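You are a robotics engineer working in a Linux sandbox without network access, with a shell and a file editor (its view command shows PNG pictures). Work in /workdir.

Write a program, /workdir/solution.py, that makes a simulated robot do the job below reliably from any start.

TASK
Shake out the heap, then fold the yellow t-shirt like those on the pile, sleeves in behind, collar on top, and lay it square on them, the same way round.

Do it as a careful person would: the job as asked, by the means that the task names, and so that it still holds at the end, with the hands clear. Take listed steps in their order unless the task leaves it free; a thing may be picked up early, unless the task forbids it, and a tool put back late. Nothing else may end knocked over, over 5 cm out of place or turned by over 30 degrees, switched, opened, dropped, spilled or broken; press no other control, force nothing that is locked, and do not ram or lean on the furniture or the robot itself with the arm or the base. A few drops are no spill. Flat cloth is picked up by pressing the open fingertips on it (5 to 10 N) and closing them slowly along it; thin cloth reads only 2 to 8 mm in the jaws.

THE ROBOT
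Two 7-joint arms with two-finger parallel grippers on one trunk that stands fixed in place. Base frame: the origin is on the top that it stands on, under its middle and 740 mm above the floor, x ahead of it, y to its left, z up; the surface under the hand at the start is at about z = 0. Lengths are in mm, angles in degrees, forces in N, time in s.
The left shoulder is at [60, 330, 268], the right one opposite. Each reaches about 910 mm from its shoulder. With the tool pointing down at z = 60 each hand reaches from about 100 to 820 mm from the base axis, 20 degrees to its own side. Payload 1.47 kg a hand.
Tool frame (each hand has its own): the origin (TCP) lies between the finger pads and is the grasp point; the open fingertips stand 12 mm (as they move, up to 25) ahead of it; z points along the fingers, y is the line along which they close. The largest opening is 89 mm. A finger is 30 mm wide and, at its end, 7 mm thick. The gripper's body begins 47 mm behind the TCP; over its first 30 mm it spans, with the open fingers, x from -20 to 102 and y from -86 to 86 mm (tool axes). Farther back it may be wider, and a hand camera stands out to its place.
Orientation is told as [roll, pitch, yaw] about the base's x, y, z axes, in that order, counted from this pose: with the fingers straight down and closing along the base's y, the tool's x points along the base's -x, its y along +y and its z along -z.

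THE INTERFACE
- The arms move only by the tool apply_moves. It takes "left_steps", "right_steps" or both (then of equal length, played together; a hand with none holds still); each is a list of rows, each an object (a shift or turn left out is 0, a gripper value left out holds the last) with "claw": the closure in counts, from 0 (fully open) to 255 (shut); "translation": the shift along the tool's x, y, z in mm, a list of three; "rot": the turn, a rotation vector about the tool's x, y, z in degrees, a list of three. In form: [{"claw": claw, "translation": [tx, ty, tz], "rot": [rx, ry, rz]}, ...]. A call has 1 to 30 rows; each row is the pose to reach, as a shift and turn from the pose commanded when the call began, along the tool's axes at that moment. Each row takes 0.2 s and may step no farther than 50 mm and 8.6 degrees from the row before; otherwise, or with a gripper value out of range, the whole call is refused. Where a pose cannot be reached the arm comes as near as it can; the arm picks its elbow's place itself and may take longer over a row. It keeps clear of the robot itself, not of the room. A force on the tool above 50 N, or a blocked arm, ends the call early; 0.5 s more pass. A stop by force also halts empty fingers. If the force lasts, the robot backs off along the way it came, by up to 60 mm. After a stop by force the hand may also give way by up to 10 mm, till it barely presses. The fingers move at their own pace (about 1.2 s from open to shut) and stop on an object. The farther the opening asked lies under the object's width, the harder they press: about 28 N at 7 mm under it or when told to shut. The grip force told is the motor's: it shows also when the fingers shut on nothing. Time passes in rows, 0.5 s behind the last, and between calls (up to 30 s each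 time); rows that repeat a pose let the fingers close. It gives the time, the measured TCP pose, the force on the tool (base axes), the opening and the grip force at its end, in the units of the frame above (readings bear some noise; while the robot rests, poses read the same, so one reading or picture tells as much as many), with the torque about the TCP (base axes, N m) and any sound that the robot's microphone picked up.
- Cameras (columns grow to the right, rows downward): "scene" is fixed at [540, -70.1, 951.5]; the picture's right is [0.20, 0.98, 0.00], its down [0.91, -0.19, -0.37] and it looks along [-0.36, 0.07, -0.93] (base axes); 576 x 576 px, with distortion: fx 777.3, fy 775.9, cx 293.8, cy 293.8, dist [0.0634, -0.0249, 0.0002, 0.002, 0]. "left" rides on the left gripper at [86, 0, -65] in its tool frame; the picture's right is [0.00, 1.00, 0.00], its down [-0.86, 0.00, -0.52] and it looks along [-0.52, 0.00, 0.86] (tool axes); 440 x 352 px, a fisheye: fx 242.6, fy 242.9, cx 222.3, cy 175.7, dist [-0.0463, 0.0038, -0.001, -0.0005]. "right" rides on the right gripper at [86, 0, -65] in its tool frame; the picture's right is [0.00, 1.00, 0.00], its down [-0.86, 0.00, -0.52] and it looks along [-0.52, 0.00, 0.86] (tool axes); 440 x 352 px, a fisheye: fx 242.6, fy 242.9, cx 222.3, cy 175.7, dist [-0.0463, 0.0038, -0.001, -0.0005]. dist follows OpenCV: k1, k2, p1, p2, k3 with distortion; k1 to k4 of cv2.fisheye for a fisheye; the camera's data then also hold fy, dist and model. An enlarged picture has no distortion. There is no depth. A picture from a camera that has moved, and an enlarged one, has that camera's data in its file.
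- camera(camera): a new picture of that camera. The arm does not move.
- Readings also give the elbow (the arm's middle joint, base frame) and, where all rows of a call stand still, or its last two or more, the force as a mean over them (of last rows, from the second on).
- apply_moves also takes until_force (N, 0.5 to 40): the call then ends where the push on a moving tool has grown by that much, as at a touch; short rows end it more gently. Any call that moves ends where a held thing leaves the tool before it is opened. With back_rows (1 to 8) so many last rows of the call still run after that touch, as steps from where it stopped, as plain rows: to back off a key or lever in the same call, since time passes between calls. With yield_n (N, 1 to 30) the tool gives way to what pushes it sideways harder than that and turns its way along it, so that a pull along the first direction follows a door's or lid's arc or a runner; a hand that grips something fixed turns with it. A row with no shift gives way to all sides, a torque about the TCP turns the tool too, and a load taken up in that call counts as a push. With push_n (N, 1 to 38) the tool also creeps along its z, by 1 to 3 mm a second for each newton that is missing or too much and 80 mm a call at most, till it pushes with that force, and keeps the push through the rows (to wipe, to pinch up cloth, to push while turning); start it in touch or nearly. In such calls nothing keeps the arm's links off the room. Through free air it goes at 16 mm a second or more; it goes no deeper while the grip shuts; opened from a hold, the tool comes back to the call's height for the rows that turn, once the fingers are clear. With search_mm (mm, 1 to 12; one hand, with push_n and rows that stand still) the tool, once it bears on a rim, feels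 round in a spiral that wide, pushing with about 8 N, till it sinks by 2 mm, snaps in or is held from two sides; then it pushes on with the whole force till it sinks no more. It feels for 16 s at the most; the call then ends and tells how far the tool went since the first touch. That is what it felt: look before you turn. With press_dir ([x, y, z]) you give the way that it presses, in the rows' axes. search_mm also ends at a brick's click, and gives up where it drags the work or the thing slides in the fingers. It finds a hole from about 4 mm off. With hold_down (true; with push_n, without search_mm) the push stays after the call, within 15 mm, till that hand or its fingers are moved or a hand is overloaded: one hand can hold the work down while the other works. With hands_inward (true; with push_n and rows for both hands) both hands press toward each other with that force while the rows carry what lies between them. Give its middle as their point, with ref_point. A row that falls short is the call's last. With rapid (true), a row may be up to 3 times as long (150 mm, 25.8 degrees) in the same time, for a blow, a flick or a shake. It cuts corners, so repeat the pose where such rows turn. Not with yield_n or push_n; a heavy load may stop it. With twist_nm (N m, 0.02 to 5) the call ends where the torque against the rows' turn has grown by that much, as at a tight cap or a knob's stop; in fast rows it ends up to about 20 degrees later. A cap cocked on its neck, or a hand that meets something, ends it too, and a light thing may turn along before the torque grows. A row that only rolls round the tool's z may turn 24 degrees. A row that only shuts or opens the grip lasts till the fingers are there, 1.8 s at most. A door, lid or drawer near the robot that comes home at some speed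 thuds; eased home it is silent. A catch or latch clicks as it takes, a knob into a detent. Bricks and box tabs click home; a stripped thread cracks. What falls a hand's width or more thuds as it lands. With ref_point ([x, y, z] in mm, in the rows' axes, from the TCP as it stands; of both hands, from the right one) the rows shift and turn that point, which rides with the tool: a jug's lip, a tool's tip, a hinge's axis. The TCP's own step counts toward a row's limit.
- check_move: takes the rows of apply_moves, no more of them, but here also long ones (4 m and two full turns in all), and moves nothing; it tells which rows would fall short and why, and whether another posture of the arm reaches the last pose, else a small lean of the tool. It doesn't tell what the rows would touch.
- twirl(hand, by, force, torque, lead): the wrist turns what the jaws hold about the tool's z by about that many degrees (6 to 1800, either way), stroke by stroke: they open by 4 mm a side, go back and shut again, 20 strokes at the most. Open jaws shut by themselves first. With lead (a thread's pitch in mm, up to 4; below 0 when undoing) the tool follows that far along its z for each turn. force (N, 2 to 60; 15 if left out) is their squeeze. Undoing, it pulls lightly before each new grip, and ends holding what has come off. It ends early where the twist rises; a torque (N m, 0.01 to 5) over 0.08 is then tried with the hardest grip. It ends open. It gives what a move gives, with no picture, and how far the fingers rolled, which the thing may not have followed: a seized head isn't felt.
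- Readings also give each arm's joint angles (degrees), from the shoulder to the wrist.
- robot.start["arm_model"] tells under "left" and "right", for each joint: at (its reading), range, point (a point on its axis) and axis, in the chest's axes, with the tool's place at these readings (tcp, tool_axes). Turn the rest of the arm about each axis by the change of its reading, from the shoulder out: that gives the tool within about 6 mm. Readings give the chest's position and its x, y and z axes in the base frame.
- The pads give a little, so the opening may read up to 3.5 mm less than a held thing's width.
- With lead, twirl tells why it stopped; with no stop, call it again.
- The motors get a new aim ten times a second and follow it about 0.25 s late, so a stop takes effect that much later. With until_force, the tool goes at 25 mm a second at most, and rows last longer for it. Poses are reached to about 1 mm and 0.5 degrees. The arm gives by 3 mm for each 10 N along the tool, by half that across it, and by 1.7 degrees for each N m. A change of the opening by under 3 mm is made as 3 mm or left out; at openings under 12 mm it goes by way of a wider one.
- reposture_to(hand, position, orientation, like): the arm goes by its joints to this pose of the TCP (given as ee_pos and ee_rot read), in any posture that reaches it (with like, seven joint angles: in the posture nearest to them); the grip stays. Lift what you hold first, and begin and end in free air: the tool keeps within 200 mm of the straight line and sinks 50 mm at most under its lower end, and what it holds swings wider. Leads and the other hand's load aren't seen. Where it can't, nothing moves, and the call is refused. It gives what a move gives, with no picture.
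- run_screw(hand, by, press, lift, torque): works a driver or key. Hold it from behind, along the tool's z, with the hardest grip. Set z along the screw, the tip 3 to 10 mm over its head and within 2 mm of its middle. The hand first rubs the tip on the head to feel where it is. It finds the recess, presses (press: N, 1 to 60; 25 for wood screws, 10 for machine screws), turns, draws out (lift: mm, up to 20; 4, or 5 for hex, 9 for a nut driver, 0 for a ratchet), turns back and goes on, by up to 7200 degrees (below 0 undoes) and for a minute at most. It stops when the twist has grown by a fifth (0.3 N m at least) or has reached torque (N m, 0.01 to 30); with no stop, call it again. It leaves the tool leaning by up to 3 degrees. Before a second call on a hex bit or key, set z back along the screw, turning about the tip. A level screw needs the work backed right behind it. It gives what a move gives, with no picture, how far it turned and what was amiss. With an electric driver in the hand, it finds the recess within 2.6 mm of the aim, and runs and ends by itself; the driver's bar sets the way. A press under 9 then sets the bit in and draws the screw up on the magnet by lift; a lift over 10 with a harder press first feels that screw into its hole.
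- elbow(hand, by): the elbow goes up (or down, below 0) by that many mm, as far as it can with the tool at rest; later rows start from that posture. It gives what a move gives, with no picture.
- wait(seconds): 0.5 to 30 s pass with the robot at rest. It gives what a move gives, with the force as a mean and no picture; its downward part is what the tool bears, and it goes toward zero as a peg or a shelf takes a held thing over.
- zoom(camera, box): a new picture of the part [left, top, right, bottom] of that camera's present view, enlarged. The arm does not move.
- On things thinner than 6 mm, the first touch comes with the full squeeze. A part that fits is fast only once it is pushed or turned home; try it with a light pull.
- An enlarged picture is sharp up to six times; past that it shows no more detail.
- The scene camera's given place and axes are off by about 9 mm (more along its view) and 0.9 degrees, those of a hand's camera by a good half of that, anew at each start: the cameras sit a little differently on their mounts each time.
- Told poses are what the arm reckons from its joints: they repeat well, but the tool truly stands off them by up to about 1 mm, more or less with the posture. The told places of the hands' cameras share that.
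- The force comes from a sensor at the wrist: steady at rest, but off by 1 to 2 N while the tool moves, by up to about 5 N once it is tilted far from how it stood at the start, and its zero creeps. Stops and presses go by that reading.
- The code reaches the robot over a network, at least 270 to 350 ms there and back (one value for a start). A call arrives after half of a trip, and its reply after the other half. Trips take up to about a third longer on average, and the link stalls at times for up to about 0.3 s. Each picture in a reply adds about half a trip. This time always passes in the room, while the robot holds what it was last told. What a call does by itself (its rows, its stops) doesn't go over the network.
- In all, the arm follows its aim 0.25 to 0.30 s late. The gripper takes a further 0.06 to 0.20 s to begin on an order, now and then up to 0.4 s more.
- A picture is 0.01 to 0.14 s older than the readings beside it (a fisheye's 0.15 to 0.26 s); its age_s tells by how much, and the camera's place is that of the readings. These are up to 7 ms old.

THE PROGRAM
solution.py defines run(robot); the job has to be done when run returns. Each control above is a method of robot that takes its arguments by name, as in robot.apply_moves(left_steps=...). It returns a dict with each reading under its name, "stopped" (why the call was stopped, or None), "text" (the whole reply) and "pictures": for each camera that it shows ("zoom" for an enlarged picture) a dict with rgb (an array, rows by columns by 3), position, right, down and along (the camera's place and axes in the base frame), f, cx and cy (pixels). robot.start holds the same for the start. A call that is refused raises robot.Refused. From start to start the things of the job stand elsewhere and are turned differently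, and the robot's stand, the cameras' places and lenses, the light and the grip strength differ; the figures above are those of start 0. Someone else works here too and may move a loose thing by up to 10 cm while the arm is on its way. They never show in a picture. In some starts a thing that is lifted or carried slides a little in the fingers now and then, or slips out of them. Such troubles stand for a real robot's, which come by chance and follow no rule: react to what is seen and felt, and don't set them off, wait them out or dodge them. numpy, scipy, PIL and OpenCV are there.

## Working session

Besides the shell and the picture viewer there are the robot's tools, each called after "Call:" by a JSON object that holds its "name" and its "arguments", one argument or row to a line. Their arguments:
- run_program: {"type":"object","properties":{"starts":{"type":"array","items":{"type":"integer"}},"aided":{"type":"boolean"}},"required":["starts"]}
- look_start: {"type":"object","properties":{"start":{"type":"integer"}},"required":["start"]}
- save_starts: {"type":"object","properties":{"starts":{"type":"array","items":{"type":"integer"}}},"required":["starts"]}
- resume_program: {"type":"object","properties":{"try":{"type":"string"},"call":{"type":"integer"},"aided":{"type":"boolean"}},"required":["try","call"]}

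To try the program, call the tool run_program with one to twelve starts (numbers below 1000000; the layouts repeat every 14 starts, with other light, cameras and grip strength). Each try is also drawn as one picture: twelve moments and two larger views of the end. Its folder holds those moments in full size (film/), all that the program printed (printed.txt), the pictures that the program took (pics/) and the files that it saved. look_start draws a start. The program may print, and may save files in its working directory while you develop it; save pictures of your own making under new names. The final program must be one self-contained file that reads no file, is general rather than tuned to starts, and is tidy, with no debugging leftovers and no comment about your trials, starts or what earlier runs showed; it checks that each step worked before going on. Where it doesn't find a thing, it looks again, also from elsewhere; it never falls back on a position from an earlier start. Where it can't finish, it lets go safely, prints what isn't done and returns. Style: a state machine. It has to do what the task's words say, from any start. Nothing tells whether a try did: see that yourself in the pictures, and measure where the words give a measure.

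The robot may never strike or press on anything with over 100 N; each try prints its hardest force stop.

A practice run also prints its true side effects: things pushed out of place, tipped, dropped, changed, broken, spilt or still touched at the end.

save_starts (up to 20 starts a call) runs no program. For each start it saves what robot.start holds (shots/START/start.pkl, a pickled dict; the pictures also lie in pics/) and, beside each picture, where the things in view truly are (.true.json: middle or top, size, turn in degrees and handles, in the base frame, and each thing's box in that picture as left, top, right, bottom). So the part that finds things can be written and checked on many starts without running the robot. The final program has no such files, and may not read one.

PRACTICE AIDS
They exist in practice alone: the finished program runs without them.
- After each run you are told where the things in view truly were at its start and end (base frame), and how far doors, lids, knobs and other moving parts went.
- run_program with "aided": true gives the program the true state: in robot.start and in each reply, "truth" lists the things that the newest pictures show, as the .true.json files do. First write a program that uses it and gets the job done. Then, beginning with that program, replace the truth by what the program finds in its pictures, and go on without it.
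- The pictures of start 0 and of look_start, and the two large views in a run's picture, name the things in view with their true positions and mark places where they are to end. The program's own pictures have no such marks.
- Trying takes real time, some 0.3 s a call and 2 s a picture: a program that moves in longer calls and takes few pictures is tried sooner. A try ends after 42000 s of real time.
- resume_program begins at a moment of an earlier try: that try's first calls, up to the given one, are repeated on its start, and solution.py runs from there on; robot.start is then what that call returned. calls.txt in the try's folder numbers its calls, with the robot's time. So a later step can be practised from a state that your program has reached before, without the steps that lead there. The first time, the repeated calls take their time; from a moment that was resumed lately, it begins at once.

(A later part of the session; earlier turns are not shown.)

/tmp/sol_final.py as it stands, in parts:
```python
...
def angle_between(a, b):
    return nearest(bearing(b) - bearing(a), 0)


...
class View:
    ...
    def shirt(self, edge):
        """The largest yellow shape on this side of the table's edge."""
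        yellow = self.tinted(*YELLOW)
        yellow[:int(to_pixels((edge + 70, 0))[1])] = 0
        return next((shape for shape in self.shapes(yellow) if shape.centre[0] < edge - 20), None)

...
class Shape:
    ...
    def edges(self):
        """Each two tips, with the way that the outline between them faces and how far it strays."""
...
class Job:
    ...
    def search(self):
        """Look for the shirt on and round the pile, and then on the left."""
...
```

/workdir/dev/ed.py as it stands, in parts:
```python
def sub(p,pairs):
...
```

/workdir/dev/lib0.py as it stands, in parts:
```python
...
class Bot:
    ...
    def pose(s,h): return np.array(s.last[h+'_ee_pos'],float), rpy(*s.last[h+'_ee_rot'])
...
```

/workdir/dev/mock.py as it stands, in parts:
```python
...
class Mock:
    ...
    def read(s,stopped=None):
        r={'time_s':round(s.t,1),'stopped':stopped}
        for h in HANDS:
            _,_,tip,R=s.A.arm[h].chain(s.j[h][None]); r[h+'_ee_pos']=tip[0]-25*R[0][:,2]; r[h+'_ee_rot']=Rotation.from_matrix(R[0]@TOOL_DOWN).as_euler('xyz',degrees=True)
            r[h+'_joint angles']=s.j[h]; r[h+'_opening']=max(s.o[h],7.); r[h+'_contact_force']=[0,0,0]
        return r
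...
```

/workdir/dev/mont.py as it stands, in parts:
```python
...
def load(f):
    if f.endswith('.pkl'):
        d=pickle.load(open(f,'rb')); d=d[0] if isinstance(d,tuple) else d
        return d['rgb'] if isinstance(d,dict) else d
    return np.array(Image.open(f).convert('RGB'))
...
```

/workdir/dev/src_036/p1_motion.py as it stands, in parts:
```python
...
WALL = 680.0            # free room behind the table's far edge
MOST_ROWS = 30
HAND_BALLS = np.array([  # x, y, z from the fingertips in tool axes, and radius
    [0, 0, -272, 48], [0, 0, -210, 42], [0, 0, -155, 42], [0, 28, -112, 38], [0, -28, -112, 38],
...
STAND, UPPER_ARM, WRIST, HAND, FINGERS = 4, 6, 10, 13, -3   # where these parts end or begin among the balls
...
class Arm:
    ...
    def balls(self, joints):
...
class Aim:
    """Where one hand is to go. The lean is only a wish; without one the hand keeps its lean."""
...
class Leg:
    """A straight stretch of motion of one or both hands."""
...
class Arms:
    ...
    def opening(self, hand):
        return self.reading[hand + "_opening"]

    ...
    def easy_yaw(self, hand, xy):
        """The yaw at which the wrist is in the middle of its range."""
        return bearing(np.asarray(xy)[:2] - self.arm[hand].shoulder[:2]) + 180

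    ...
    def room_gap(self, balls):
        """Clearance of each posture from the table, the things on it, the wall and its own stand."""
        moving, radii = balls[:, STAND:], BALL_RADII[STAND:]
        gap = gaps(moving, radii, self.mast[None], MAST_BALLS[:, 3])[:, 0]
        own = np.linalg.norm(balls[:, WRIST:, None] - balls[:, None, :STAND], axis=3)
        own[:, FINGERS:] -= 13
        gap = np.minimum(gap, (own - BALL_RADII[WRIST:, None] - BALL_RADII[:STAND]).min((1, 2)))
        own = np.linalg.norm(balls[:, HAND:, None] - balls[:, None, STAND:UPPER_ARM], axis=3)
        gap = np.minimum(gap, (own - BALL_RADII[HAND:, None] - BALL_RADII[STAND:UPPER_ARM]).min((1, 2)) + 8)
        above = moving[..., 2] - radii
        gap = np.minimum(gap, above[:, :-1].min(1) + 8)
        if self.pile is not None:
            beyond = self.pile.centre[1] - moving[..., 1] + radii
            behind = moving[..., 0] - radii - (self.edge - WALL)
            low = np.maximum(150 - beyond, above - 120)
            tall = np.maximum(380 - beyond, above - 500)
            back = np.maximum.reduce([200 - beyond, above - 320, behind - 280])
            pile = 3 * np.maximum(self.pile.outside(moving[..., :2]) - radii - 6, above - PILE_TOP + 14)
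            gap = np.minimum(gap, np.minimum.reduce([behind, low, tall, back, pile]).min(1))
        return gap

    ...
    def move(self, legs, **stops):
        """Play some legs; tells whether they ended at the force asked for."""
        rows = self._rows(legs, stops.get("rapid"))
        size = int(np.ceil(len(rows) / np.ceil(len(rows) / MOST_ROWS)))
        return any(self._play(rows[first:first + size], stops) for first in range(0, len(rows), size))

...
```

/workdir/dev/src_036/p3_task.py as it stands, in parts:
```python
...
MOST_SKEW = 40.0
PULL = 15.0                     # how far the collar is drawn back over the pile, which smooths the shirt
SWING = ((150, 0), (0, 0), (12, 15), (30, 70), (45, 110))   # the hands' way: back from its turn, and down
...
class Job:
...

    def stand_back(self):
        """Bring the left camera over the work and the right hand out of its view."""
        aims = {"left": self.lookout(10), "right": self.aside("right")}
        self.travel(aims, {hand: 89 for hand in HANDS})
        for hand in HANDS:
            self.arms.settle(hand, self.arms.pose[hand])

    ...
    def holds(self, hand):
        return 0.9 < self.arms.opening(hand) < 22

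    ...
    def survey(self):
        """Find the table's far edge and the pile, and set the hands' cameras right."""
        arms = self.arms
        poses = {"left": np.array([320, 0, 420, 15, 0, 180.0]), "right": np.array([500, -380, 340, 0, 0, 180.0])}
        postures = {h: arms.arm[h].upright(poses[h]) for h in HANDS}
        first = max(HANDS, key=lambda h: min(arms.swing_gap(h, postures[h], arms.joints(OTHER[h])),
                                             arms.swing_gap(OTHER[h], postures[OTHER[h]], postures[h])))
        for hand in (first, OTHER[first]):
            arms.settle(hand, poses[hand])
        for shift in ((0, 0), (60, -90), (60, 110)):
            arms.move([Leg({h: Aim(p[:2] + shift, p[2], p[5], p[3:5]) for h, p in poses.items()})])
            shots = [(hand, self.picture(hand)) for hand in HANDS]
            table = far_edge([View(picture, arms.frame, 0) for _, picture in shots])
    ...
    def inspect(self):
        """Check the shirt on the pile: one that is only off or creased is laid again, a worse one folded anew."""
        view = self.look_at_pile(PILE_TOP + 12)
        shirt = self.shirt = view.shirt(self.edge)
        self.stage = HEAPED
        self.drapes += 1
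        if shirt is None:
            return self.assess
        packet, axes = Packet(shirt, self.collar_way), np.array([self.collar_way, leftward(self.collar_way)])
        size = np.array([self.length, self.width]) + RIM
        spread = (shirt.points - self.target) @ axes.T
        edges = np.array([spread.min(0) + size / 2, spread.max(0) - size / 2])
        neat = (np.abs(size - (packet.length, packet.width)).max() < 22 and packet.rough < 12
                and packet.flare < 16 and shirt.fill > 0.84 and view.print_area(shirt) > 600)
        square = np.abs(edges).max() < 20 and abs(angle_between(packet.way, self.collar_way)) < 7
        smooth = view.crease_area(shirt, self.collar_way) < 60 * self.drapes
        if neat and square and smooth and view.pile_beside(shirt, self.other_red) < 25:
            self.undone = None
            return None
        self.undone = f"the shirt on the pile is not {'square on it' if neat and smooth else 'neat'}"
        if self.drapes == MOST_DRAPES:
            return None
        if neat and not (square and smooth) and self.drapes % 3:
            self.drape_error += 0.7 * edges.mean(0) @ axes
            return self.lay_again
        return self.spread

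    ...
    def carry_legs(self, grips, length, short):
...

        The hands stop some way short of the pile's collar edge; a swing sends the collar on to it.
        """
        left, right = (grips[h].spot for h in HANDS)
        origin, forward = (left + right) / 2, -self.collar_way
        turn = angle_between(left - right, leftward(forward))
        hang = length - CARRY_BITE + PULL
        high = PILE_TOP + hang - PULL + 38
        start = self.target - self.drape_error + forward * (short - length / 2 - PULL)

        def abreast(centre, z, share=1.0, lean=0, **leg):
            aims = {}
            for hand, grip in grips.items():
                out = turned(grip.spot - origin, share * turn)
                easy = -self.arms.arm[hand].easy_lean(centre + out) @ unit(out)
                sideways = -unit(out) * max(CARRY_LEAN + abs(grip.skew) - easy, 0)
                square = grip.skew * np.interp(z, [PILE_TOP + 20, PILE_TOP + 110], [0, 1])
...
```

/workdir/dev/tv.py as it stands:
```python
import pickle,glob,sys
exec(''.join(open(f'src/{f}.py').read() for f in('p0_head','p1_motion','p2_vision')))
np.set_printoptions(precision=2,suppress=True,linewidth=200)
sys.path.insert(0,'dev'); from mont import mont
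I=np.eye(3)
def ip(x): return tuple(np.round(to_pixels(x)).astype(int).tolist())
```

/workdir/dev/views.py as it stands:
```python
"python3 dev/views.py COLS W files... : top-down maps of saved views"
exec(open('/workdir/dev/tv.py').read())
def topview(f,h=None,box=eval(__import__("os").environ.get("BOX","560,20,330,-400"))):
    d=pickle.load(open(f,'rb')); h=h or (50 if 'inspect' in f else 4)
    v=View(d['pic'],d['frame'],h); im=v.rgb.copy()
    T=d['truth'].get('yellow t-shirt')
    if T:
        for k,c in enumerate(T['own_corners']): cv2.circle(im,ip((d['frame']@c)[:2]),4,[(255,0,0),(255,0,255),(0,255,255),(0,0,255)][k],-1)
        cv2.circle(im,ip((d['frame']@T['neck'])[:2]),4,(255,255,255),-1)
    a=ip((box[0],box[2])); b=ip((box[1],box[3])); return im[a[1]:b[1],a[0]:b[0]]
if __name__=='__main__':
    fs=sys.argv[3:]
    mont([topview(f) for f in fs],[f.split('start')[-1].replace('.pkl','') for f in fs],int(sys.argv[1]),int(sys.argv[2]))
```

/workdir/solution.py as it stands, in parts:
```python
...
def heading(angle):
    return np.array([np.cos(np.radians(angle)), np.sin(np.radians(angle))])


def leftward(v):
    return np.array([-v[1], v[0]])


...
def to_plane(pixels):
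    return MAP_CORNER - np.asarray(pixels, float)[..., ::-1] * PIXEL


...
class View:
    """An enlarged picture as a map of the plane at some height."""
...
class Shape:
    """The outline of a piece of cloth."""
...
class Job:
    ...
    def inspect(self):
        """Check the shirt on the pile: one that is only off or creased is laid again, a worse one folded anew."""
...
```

```bash
cd /workdir && python3 - <<'E'
exec(open('dev/ed.py').read())
sub('p1_motion.py',[("""            behind = moving[..., 0] - radii - (self.edge - WALL)
""","""            behind = moving[..., 0] - radii - (self.edge - WALL)
            elbow = balls[:, UPPER_ARM:UPPER_ARM + 2, 0]
            gap = np.minimum(gap, elbow.mean(1) - np.ptp(elbow, axis=1) - ELBOW_CAP - (self.edge - WALL))
"""),
("""MOST_ROWS = 30
""","""ELBOW_CAP = 48.0        # radius of the elbow's ends, which stand out twice as far as its balls
MOST_ROWS = 30
""")])
sub('p3_task.py',[("""np.array([500, -380, 340, 0, 0, 180.0])}
""","""np.array([560, -340, 340, -6, 0, 180.0])}
        with suppress(Setback):
            self.reach_out("right", poses["right"])
"""),
("""    def stand_back(self):
""","""    def reach_out(self, hand, pose):
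        \"\"\"Stretch an arm out to a place with hardly a turn of its wrist: its elbow leaves what is behind it.\"\"\"
        arms, now = self.arms, self.arms.pose[hand]
        yaw = arms.easy_yaw(hand, pose) + 0.9 * (now[5] - arms.easy_yaw(hand, now))
        arms.move([Leg({hand: Aim(pose[:2], pose[2], yaw, pose[3:5])})])

    def stand_back(self):
"""),
("""PULL = 15.0 ""","""SET_BACK = 6.0                  # how far short of the pile's collar edge the shirt is laid, lest it droop there
STAND_ROOM = 101.0              # the least distance of the shirt's outline from the axis of an arm's stand
PULL = 15.0 """),
("forward * (short - length / 2 - PULL)","forward * (short + SET_BACK - length / 2 - PULL)"),
("""        square = np.abs(edges).max() < 20 and abs(angle_between(packet.way, self.collar_way)) < 7
""","""        off_stand = np.linalg.norm(shirt.points - self.arms.arm["right"].shoulder[:2], axis=1).min() > STAND_ROOM
        square = off_stand and np.abs(edges).max() < 20 and abs(angle_between(packet.way, self.collar_way)) < 7
"""),
("0.7 * edges.mean(0) @ axes","0.7 * (edges.mean(0) + (SET_BACK, 0)) @ axes"),
("< self.arms.opening(hand) < 22","< self.arms.opening(hand) < 32"),
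])
E
./build.sh dev; python3 dev/res.py runs/036_* runs/035_start{201,206,209}
```

```text
036_start225 size 247 213 rough 3 flare 0 fill 0.93 print 1879 edges fold -3 collar -9 sides 2 -4 ang 1.0 red 3 crease 0 true box [10. -5.] [  0. -24.] top 73 hemsep 113 neck [ -5. 108.]
036_start226 size 247 220 rough 3 flare 11 fill 0.91 print 1940 edges fold 6 collar 4 sides 6 7 ang -0.9 red 3 crease 4 true box [0. 3.] [-4. -5.] top 74 hemsep 126 neck [-16. 122.]
036_start228 size 257 215 rough 11 flare 3 fill 0.86 print 1768 edges fold -2 collar 1 sides -4 -6 ang 3.0 red 3 crease 112 true box [6. 4.] [-2. -3.] top 78 hemsep 149 neck [ -9. 113.]
036_start228 size 247 214 rough 4 flare 0 fill 0.93 print 1771 edges fold 8 collar 3 sides 1 -3 ang -2.0 red 3 crease 0 true box [-2.  3.] [  4. -17.] top 78 hemsep 122 neck [-16. 116.]
036_start230 size 243 217 rough 4 flare 10 fill 0.91 print 1818 edges fold 7 collar 2 sides 2 -0 ang 0.8 red 3 crease 0 true box [10.  3.] [-4.  5.] top 74 hemsep 169 neck [  9. 126.]
036_start231 size 249 231 rough 6 flare 24 fill 0.87 print 1886 edges fold 7 collar 5 sides -6 7 ang 6.7 red 3 crease 0 true box [-6.  8.] [ 4. 12.] top 76 hemsep 126 neck [ -0. 128.]
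036_start231 size 250 211 rough 4 flare 10 fill 0.89 print 1850 edges fold 5 collar 1 sides 2 -6 ang 2.5 red 3 crease 0 true box [ 3. 10.] [-3. -3.] top 77 hemsep 112 neck [ -3. 122.]
036_start233 size 242 221 rough 3 flare 8 fill 0.92 print 1703 edges fold 10 collar -0 sides 10 16 ang -2.4 red 245 crease 0 true box [-16.  11.] [-15.   1.] top 77 hemsep 144 neck [-23. 126.]
036_start235 size 249 224 rough 5 flare 24 fill 0.88 print 1658 edges fold 1 collar 3 sides 2 6 ang -0.7 red 3 crease 7 true box [8. 1.] [-1. -3.] top 77 hemsep 174 neck [  3. 124.]
036_start235 size 245 228 rough 3 flare 21 fill 0.89 print 1663 edges fold -0 collar 4 sides -4 4 ang 3.7 red 3 crease 2 true box [ 1. -1.] [7. 2.] top 75 hemsep 146 neck [  5. 125.]
036_start236 size 248 234 rough 6 flare 17 fill 0.87 print 1719 edges fold -2 collar -3 sides -7 7 ang -1.8 red 3 crease 151 true box [-11.  -2.] [  2. -20.] top 76 hemsep 179 neck [  4. 113.]
036_start236 size 248 231 rough 11 flare 3 fill 0.88 print 1726 edges fold 10 collar 9 sides 0 11 ang -0.8 red 3 crease 0 true box [ 5. 15.] [3. 1.] top 77 hemsep 150 neck [ -4. 127.]
036_start266 size 247 235 rough 7 flare 15 fill 0.88 print 1690 edges fold 6 collar 3 sides -1 14 ang 0.1 red 3 crease 0 true box [-2.  9.] [  3. -25.] top 77 hemsep 135 neck [ 14. 120.]
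036_start280 size 252 222 rough 3 flare 1 fill 0.91 print 1850 edges fold 4 collar 2 sides 3 9 ang -4.1 red 3 crease 20 true box [-1.  4.] [ -3. -11.] top 77 hemsep 150 neck [-15. 122.]
035_start201 size 244 226 rough 3 flare 14 fill 0.90 print 1746 edges fold 5 collar 3 sides 0 8 ang 0.9 red 3 crease 0 true box [1. 5.] [4. 1.] top 75 hemsep 144 neck [ -6. 121.]
035_start206 size 246 213 rough 4 flare 1 fill 0.92 print 1796 edges fold 2 collar -2 sides 0 -5 ang 0.0 red 3 crease 0 true box [1. 0.] [ -2. -14.] top 76 hemsep 106 neck [ -3. 116.]
035_start209 size 250 232 rough 3 flare 17 fill 0.89 print 1732 edges fold 1 collar 3 sides -3 10 ang -3.0 red 227 crease 70 true box [-12.   2.] [  3. -29.] top 75 hemsep 154 neck [ 10. 116.]
```

View /tmp/m0.png

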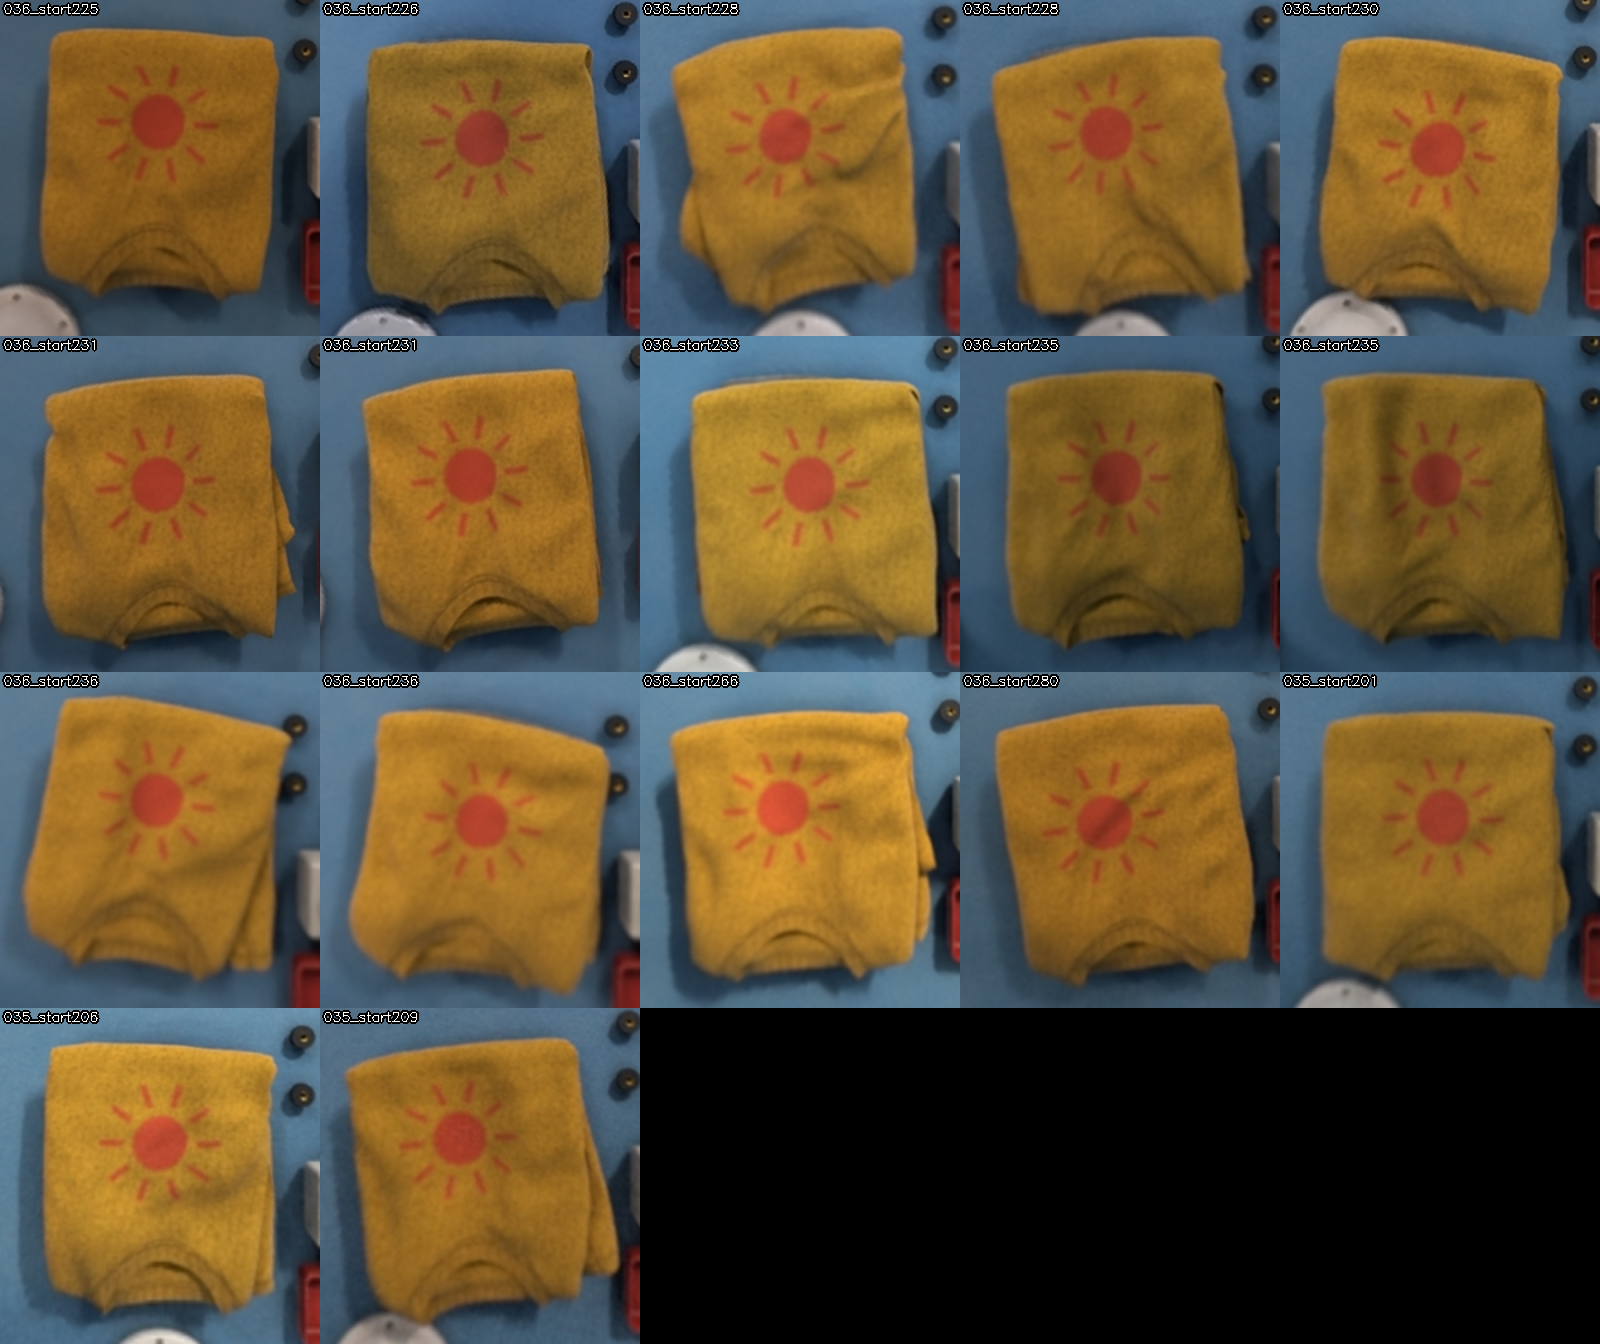

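```bash
cd /workdir && cat > dev/pre.py <<'E'
"python3 dev/pre.py RUNDIRS: prints the views before each fold_far_side, after it, and after fold_in_half"
import sys,re
for r in sys.argv[1:]:
    L=open(r+'/log.txt').read().split('\n'); pics=[]; 
    for i,l in enumerate(L):
        m=re.search(r'pic (v\d+_\w+)',l)
        if m: pics.append(m[1])
        if l.startswith('== inspect'):
            k=max(j for j,p in enumerate(pics) if 'assess' in p)
            while 'carry' in pics[k-1]: k-=3
            print(*[f'{r}/{p}.pkl' for p in pics[k-2:k+1]])
E
BOX=520,60,380,-330 python3 dev/views.py 3 520 $(python3 dev/pre.py runs/036_start{231,235} runs/035_start209) 
```

```text
(no output)
```

View /tmp/m0.png

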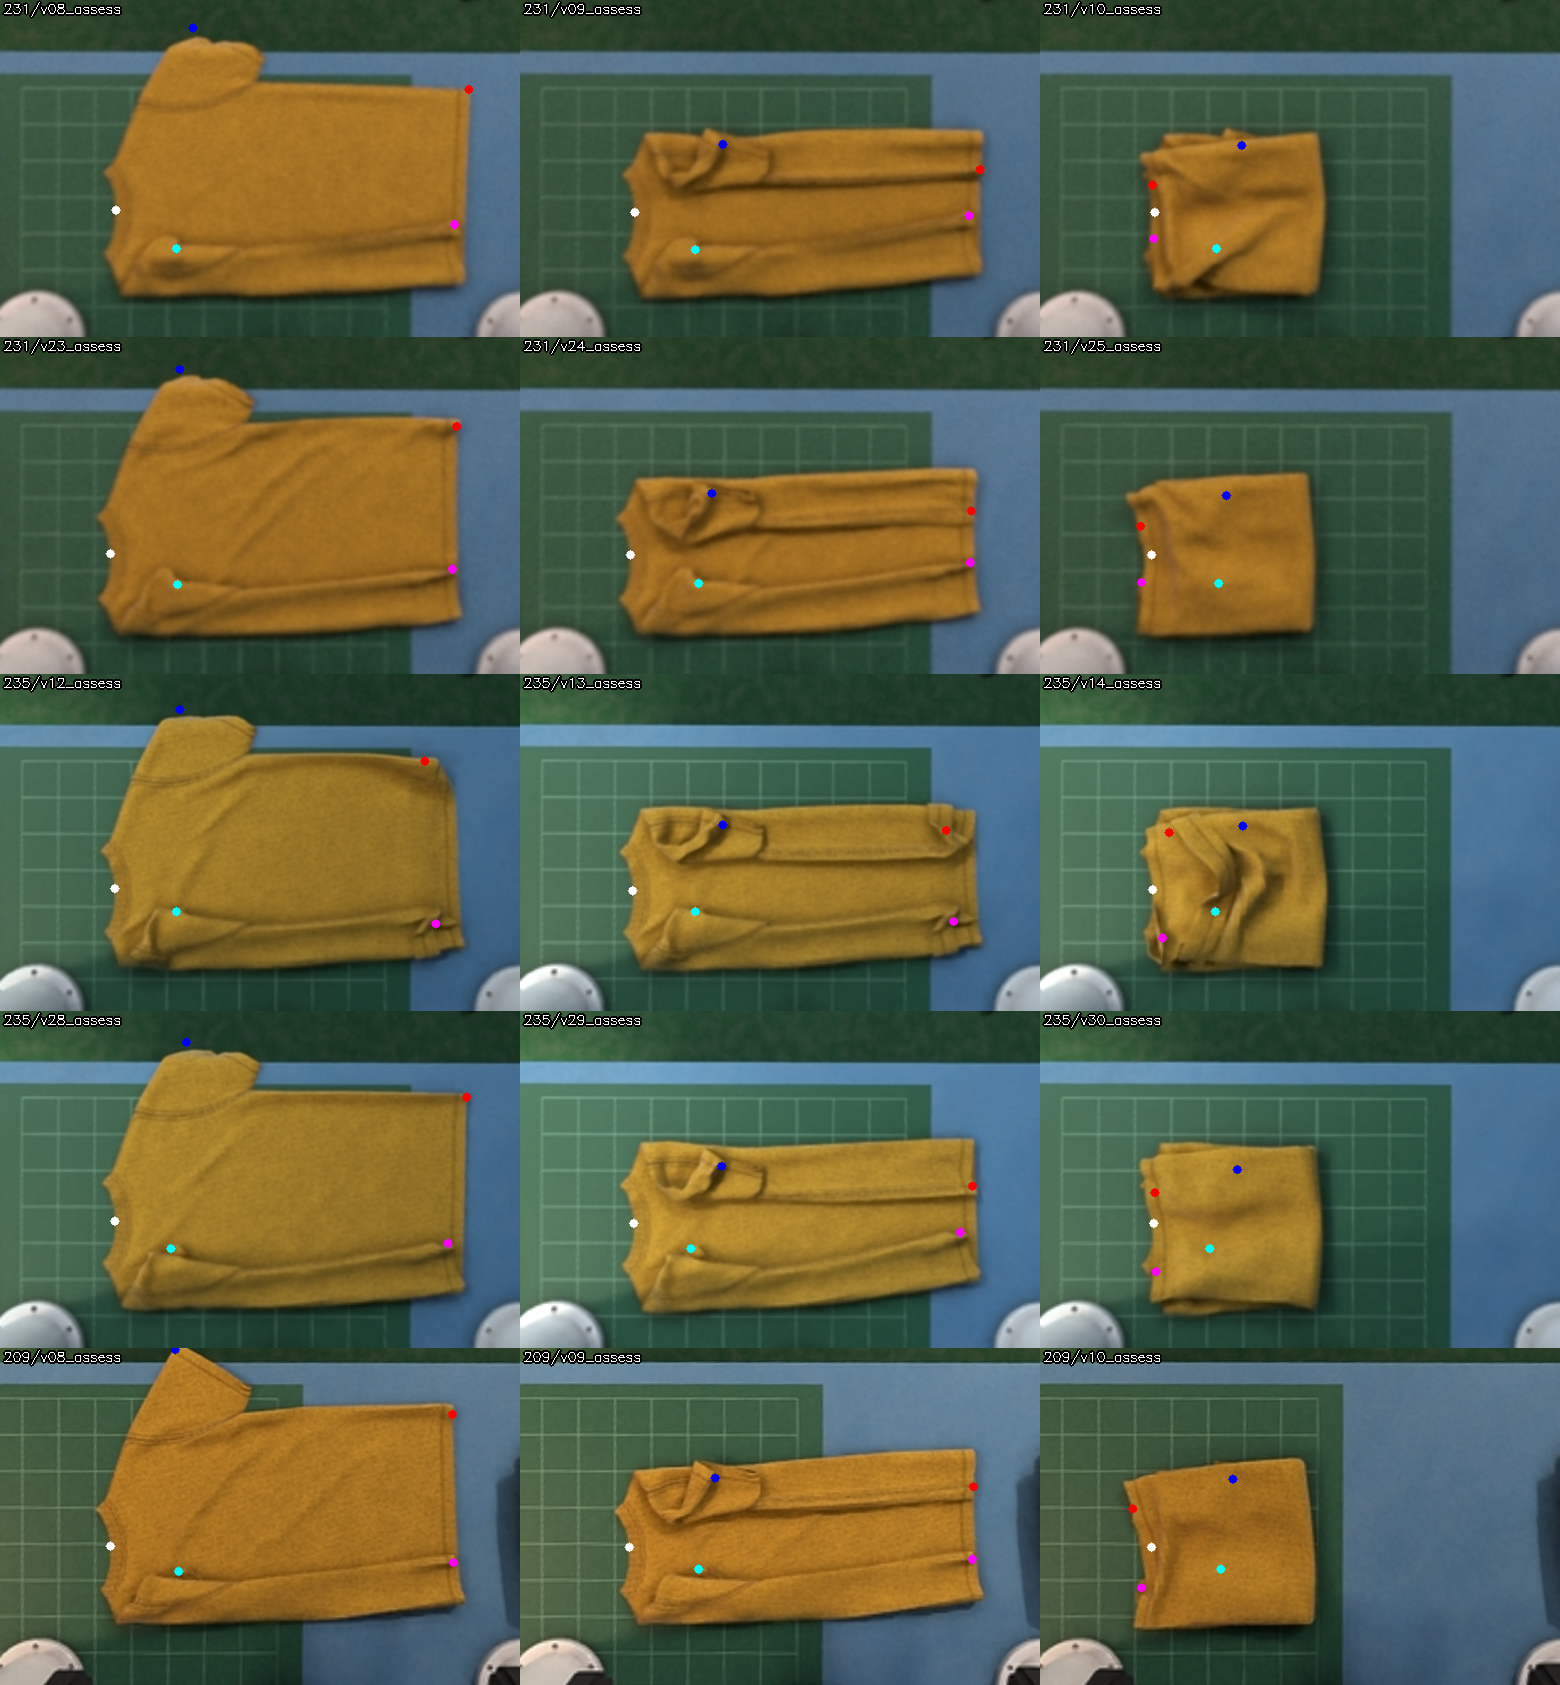

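```bash
cd /workdir && cat > /tmp/tr.py <<'E'
import glob,pickle,re
exec(open('/workdir/solution.py').read())
first=True
def ext(s,c,A,frac):
    P=(to_plane(np.argwhere(s.mask)[:,::-1])-c)@A.T; o=[]
    for k in(1,0):
        h,e=np.histogram(P[:,k],np.arange(-200,200,3.)); i=np.nonzero(h>frac*np.median(h[h>0]))[0]; o+=[e[i[0]],e[i[-1]+1]]
    return np.array(o)
for f in sorted(glob.glob('/workdir/runs/03[56]_*/v*inspect.pkl')):
    d=pickle.load(open(f,'rb')); m=d['mem']; T=d['truth'].get('yellow t-shirt'); P=d['truth'].get('folded red t-shirt')
    if not(T and P): continue
    if first: print(T); print(P); print(list(d['truth'])); first=False
    s=View(d['pic'],d['frame'],52).shirt(d['edge']); c=(d['frame']@P['centre'])[:2]; w=(d['frame']@np.r_[heading(P['yaw']),0])[:2]; A=np.array([w,leftward(w)]); pile=Shape(m['pile'][:,None])
    C=((np.array(T['corners'])@d['frame'].T)[:,:2]-c)@A.T
    print(f[23:-12],T['size'],'full',ext(s,c,A,0),'half',ext(s,c,A,.5),'pile',ext(pile,c,A,0),ext(pile,c,A,.5),C.round().astype(int).tolist())
E
python3 /tmp/tr.py
```

```text
{'name': 'yellow t-shirt', 'centre': [264.0, -491.0, 54.0], 'corners': [[370.0, -390.0, 52.0], [151.0, -391.0, 48.0], [139.0, -585.0, 58.0], [371.0, -591.0, 58.0]], 'top_z': 73.0, 'own_corners': [[159.0, -533.0, 49.0], [154.0, -430.0, 54.0], [218.0, -452.0, 66.0], [265.0, -540.0, 50.0]], 'lies_open': 0.29, 'neck': [138.0, -494.0, 41.0]}
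{'name': 'folded red t-shirt', 'centre': [256.0, -484.0, 31.0], 'size': [215.0, 244.0, 21.0], 'yaw': 87.0, 'tilt': 0, 'foot_top_z': [21.0, 41.0]}
['yellow t-shirt', 'folded red t-shirt', 'folded grey t-shirt', 'white sample pot', 'black thumb nut', 'red sample pot', 'spare sealer']Traceback (most recent call last):
  File "/tmp/tr.py", line 15, in <module>
    print(f[23:-12],T['size'],'full',ext(s,c,A,0),'half',ext(s,c,A,.5),'pile',ext(pile,c,A,0),ext(pile,c,A,.5),C.round().astype(int).tolist())
                    ~^^^^^^^^
KeyError: 'size'
```

```bash
cd /workdir && sed -i "s/T\['size'\],//" /tmp/tr.py && python3 /tmp/tr.py | tail -n +4; python3 -c "
import json; d=json.load(open('/workdir/shots/0/pics/000_scene.true.json')); print(json.dumps(d)[:1500])"
```

```text
197/v13 full [-125.  124. -119.  103.] half [-122.  109. -110.   97.] pile [-119.  109. -104.  100.] [-113.  106.  -98.   97.] [[100, -109], [87, 110], [-107, 112], [-101, -120]]
198/v13 full [-128.  127. -101.  109.] half [-122.  112.  -98.  103.] pile [-119.  109. -101.  103.] [-116.  103.  -95.  100.] [[101, -118], [74, 132], [-98, 106], [-96, -110]]
199/v21 full [-128.  118. -116.  112.] half [-122.  106. -110.  109.] pile [-119.  109. -101.  103.] [-113.  106.  -95.  100.] [[99, -103], [95, 102], [-111, 97], [-95, -120]]
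201/v15 full [-128.  121. -119.  112.] half [-122.  109. -107.  109.] pile [-122.  109. -101.  103.] [-116.  103.  -95.  100.] [[101, -117], [111, 102], [-94, 123], [-106, -111]]
203/v17 full [-128.  124. -110.   97.] half [-125.  112. -104.   94.] pile [-119.  112. -104.  100.] [-113.  106.  -98.   97.] [[94, -112], [89, 111], [-92, 117], [-95, -126]]
204/v17 full [-125.  124. -107.  109.] half [-122.  112. -101.  103.] pile [-119.  112. -104.  103.] [-113.  106.  -98.   97.] [[99, -107], [99, 109], [-105, 101], [-95, -118]]
206/v13 full [-128.  124. -104.  115.] half [-125.  112.  -98.  109.] pile [-119.  115. -101.  103.] [-113.  106.  -95.  100.] [[105, -122], [100, 108], [-106, 97], [-96, -118]]
209/v13 full [-131.  124. -122.  115.] half [-128.  109. -107.  112.] pile [-122.  109. -104.  103.] [-116.  103.  -98.  100.] [[110, -117], [104, 93], [-119, 90], [-96, -120]]
217/v15 full [-122.  127. -110.  112.] half [-119.  115. -107.  106.] pile [-119.  115. -104.  103.] [-113.  109.  -98.  100.] [[93, -112], [107, 113], [-96, 120], [-106, -111]]
225/v16 full [-137.  115. -104.  112.] half [-134.  103. -101.  109.] pile [-122.  112. -104.  103.] [-116.  106.  -98.  100.] [[99, 96], [-97, 98], [-97, -127], [107, -125]]
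226/v15 full [-125.  127. -119.  112.] half [-122.  112. -110.  106.] pile [-119.  112. -101.  103.] [-116.  106.  -95.  100.] [[103, -112], [97, 117], [-107, 109], [-94, -119]]
228/v13 full [-134.  124. -101.  118.] half [-128.  106.  -98.  106.] pile [-119.  112. -101.  106.] [-116.  106.  -95.  103.] [[105, -112], [76, 118], [-69, 119], [-101, -118]]
228/v14 full [-125.  124. -107.  115.] half [-122.  115. -104.  106.] pile [-122.  109. -101.  106.] [-116.  103.  -95.  100.] [[111, -103], [108, 104], [-109, 105], [-97, -119]]
230/v16 full [-125.  121. -110.  109.] half [-122.  112. -104.  103.] pile [-122.  109. -101.  103.] [-116.  103.  -98.  100.] [[103, 110], [-93, 127], [-97, -111], [94, -119]]
231/v13 full [-122.  130. -122.  118.] half [-116.  115. -113.  106.] pile [-119.  115. -107.  103.] [-113.  109.  -98.   97.] [[90, -114], [111, 109], [-89, 134], [-113, -100]]
231/v28 full [-125.  127. -107.  109.] half [-119.  115. -104.  100.] pile [-119.  115. -107.  103.] [-113.  109.  -98.   97.] [[92, -112], [104, 103], [-92, 119], [-104, -110]]
233/v13 full [-122.  124. -128.  103.] half [-116.  115. -119.   97.] pile [-119.  112. -104.  103.] [-116.  106.  -98.  100.] [[92, -108], [79, 123], [-123, 112], [-106, -111]]
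235/v17 full [-131.  124. -119.  106.] half [-125.  115. -107.  100.] pile [-119.  109. -104.  100.] [-113.  106.  -98.   97.] [[96, -121], [106, 108], [-99, 119], [-98, -114]]
235/v33 full [-131.  124. -116.  115.] half [-125.  112. -110.  103.] pile [-119.  109. -104.  100.] [-113.  106.  -98.   97.] [[94, -123], [114, 96], [-105, 124], [-106, -106]]
236/v25 full [-134.  118. -119.  121.] half [-128.  109. -104.  112.] pile [-122.  112. -101.  106.] [-116.  106.  -95.  100.] [[109, 102], [-118, 97], [-104, -115], [103, -124]]
236/v38 full [-122.  130. -122.  112.] half [-116.  118. -110.  106.] pile [-122.  109. -101.  103.] [-116.  106.  -95.  100.] [[102, 106], [-102, 123], [-94, -107], [110, -106]]
266/v37 full [-125.  127. -125.  115.] half [-119.  115. -110.  109.] pile [-119.  112. -101.  103.] [-113.  106.  -95.  100.] [[110, -113], [109, 97], [-109, 95], [-109, -110]]
280/v24 full [-128.  127. -125.  109.] half [-122.  115. -116.  103.] pile [-119.  112. -104.  103.] [-116.  109.  -98.  100.] [[104, -114], [95, 111], [-108, 109], [-105, -118]]
{"time_s": 0.0, "things": [{"name": "yellow t-shirt", "centre": [383.0, -8.0, 30.0], "corners": [[308.0, 67.0, 13.0], [283.0, -73.0, 6.0], [461.0, -72.0, 9.0], [516.0, 3.0, 15.0]], "top_z": 88.0, "own_corners": [[449.0, 39.0, 2.0], [368.0, 19.0, 4.0], [325.0, 56.0, 1.0], [487.0, -22.0, 1.0]], "lies_open": 0.18, "neck": [301.0, -69.0, 9.0], "box": [242, 362, 392, 577]}, {"name": "folded red t-shirt", "centre": [475.0, -272.0, 31.0], "size": [215.0, 244.0, 21.0], "yaw": 140.0, "tilt": 0, "foot_top_z": [21.0, 41.0], "box": [-4, 462, 224, 592]}, {"name": "folded grey t-shirt", "centre": [479.0, -277.0, 10.0], "size": [215.0, 244.0, 21.0], "yaw": 138.0, "tilt": 0, "foot_top_z": [-2.0, 22.0], "box": [214, 567, 228, 590]}, {"name":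 "black thumb nut", "centre": [671.0, -287.0, 7.0], "size": [25.0, 24.0, 14.0], "yaw": 45.0, "tilt": 0, "foot_top_z": [0.0, 14.0]}, {"name": "black thumb nut", "centre": [713.0, -244.0, 7.0], "size": [25.0, 24.0, 14.0], "yaw": 45.0, "tilt": 0, "foot_top_z": [0.0, 14.0]}, {"name": "spare sealer", "centre": [705.0, -469.0, 56.0], "size": [300.0, 72.0, 112.0], "yaw": 135.0, "tilt": 0, "foot_top_z": [0.0, 112.0]}, {"name": "jaw cover", "centre": [769.0, -405.0, 21.0], "size": [218.0, 20.0, 9.0], "yaw": 135.0, "tilt": 0, "foot_top_z": [16.0, 25.0]}, {"name": "burnt element", "centre": [800.0, -374.0, 19.0], "size": [218.0, 14.0, 5.0], "yaw": 135.0, "tilt": 0, "foot_top_z": [16.0, 21.0]}, {"name": "new element", "centre": [831.0, -343.0, 19.0], "size": [218.0, 1
```

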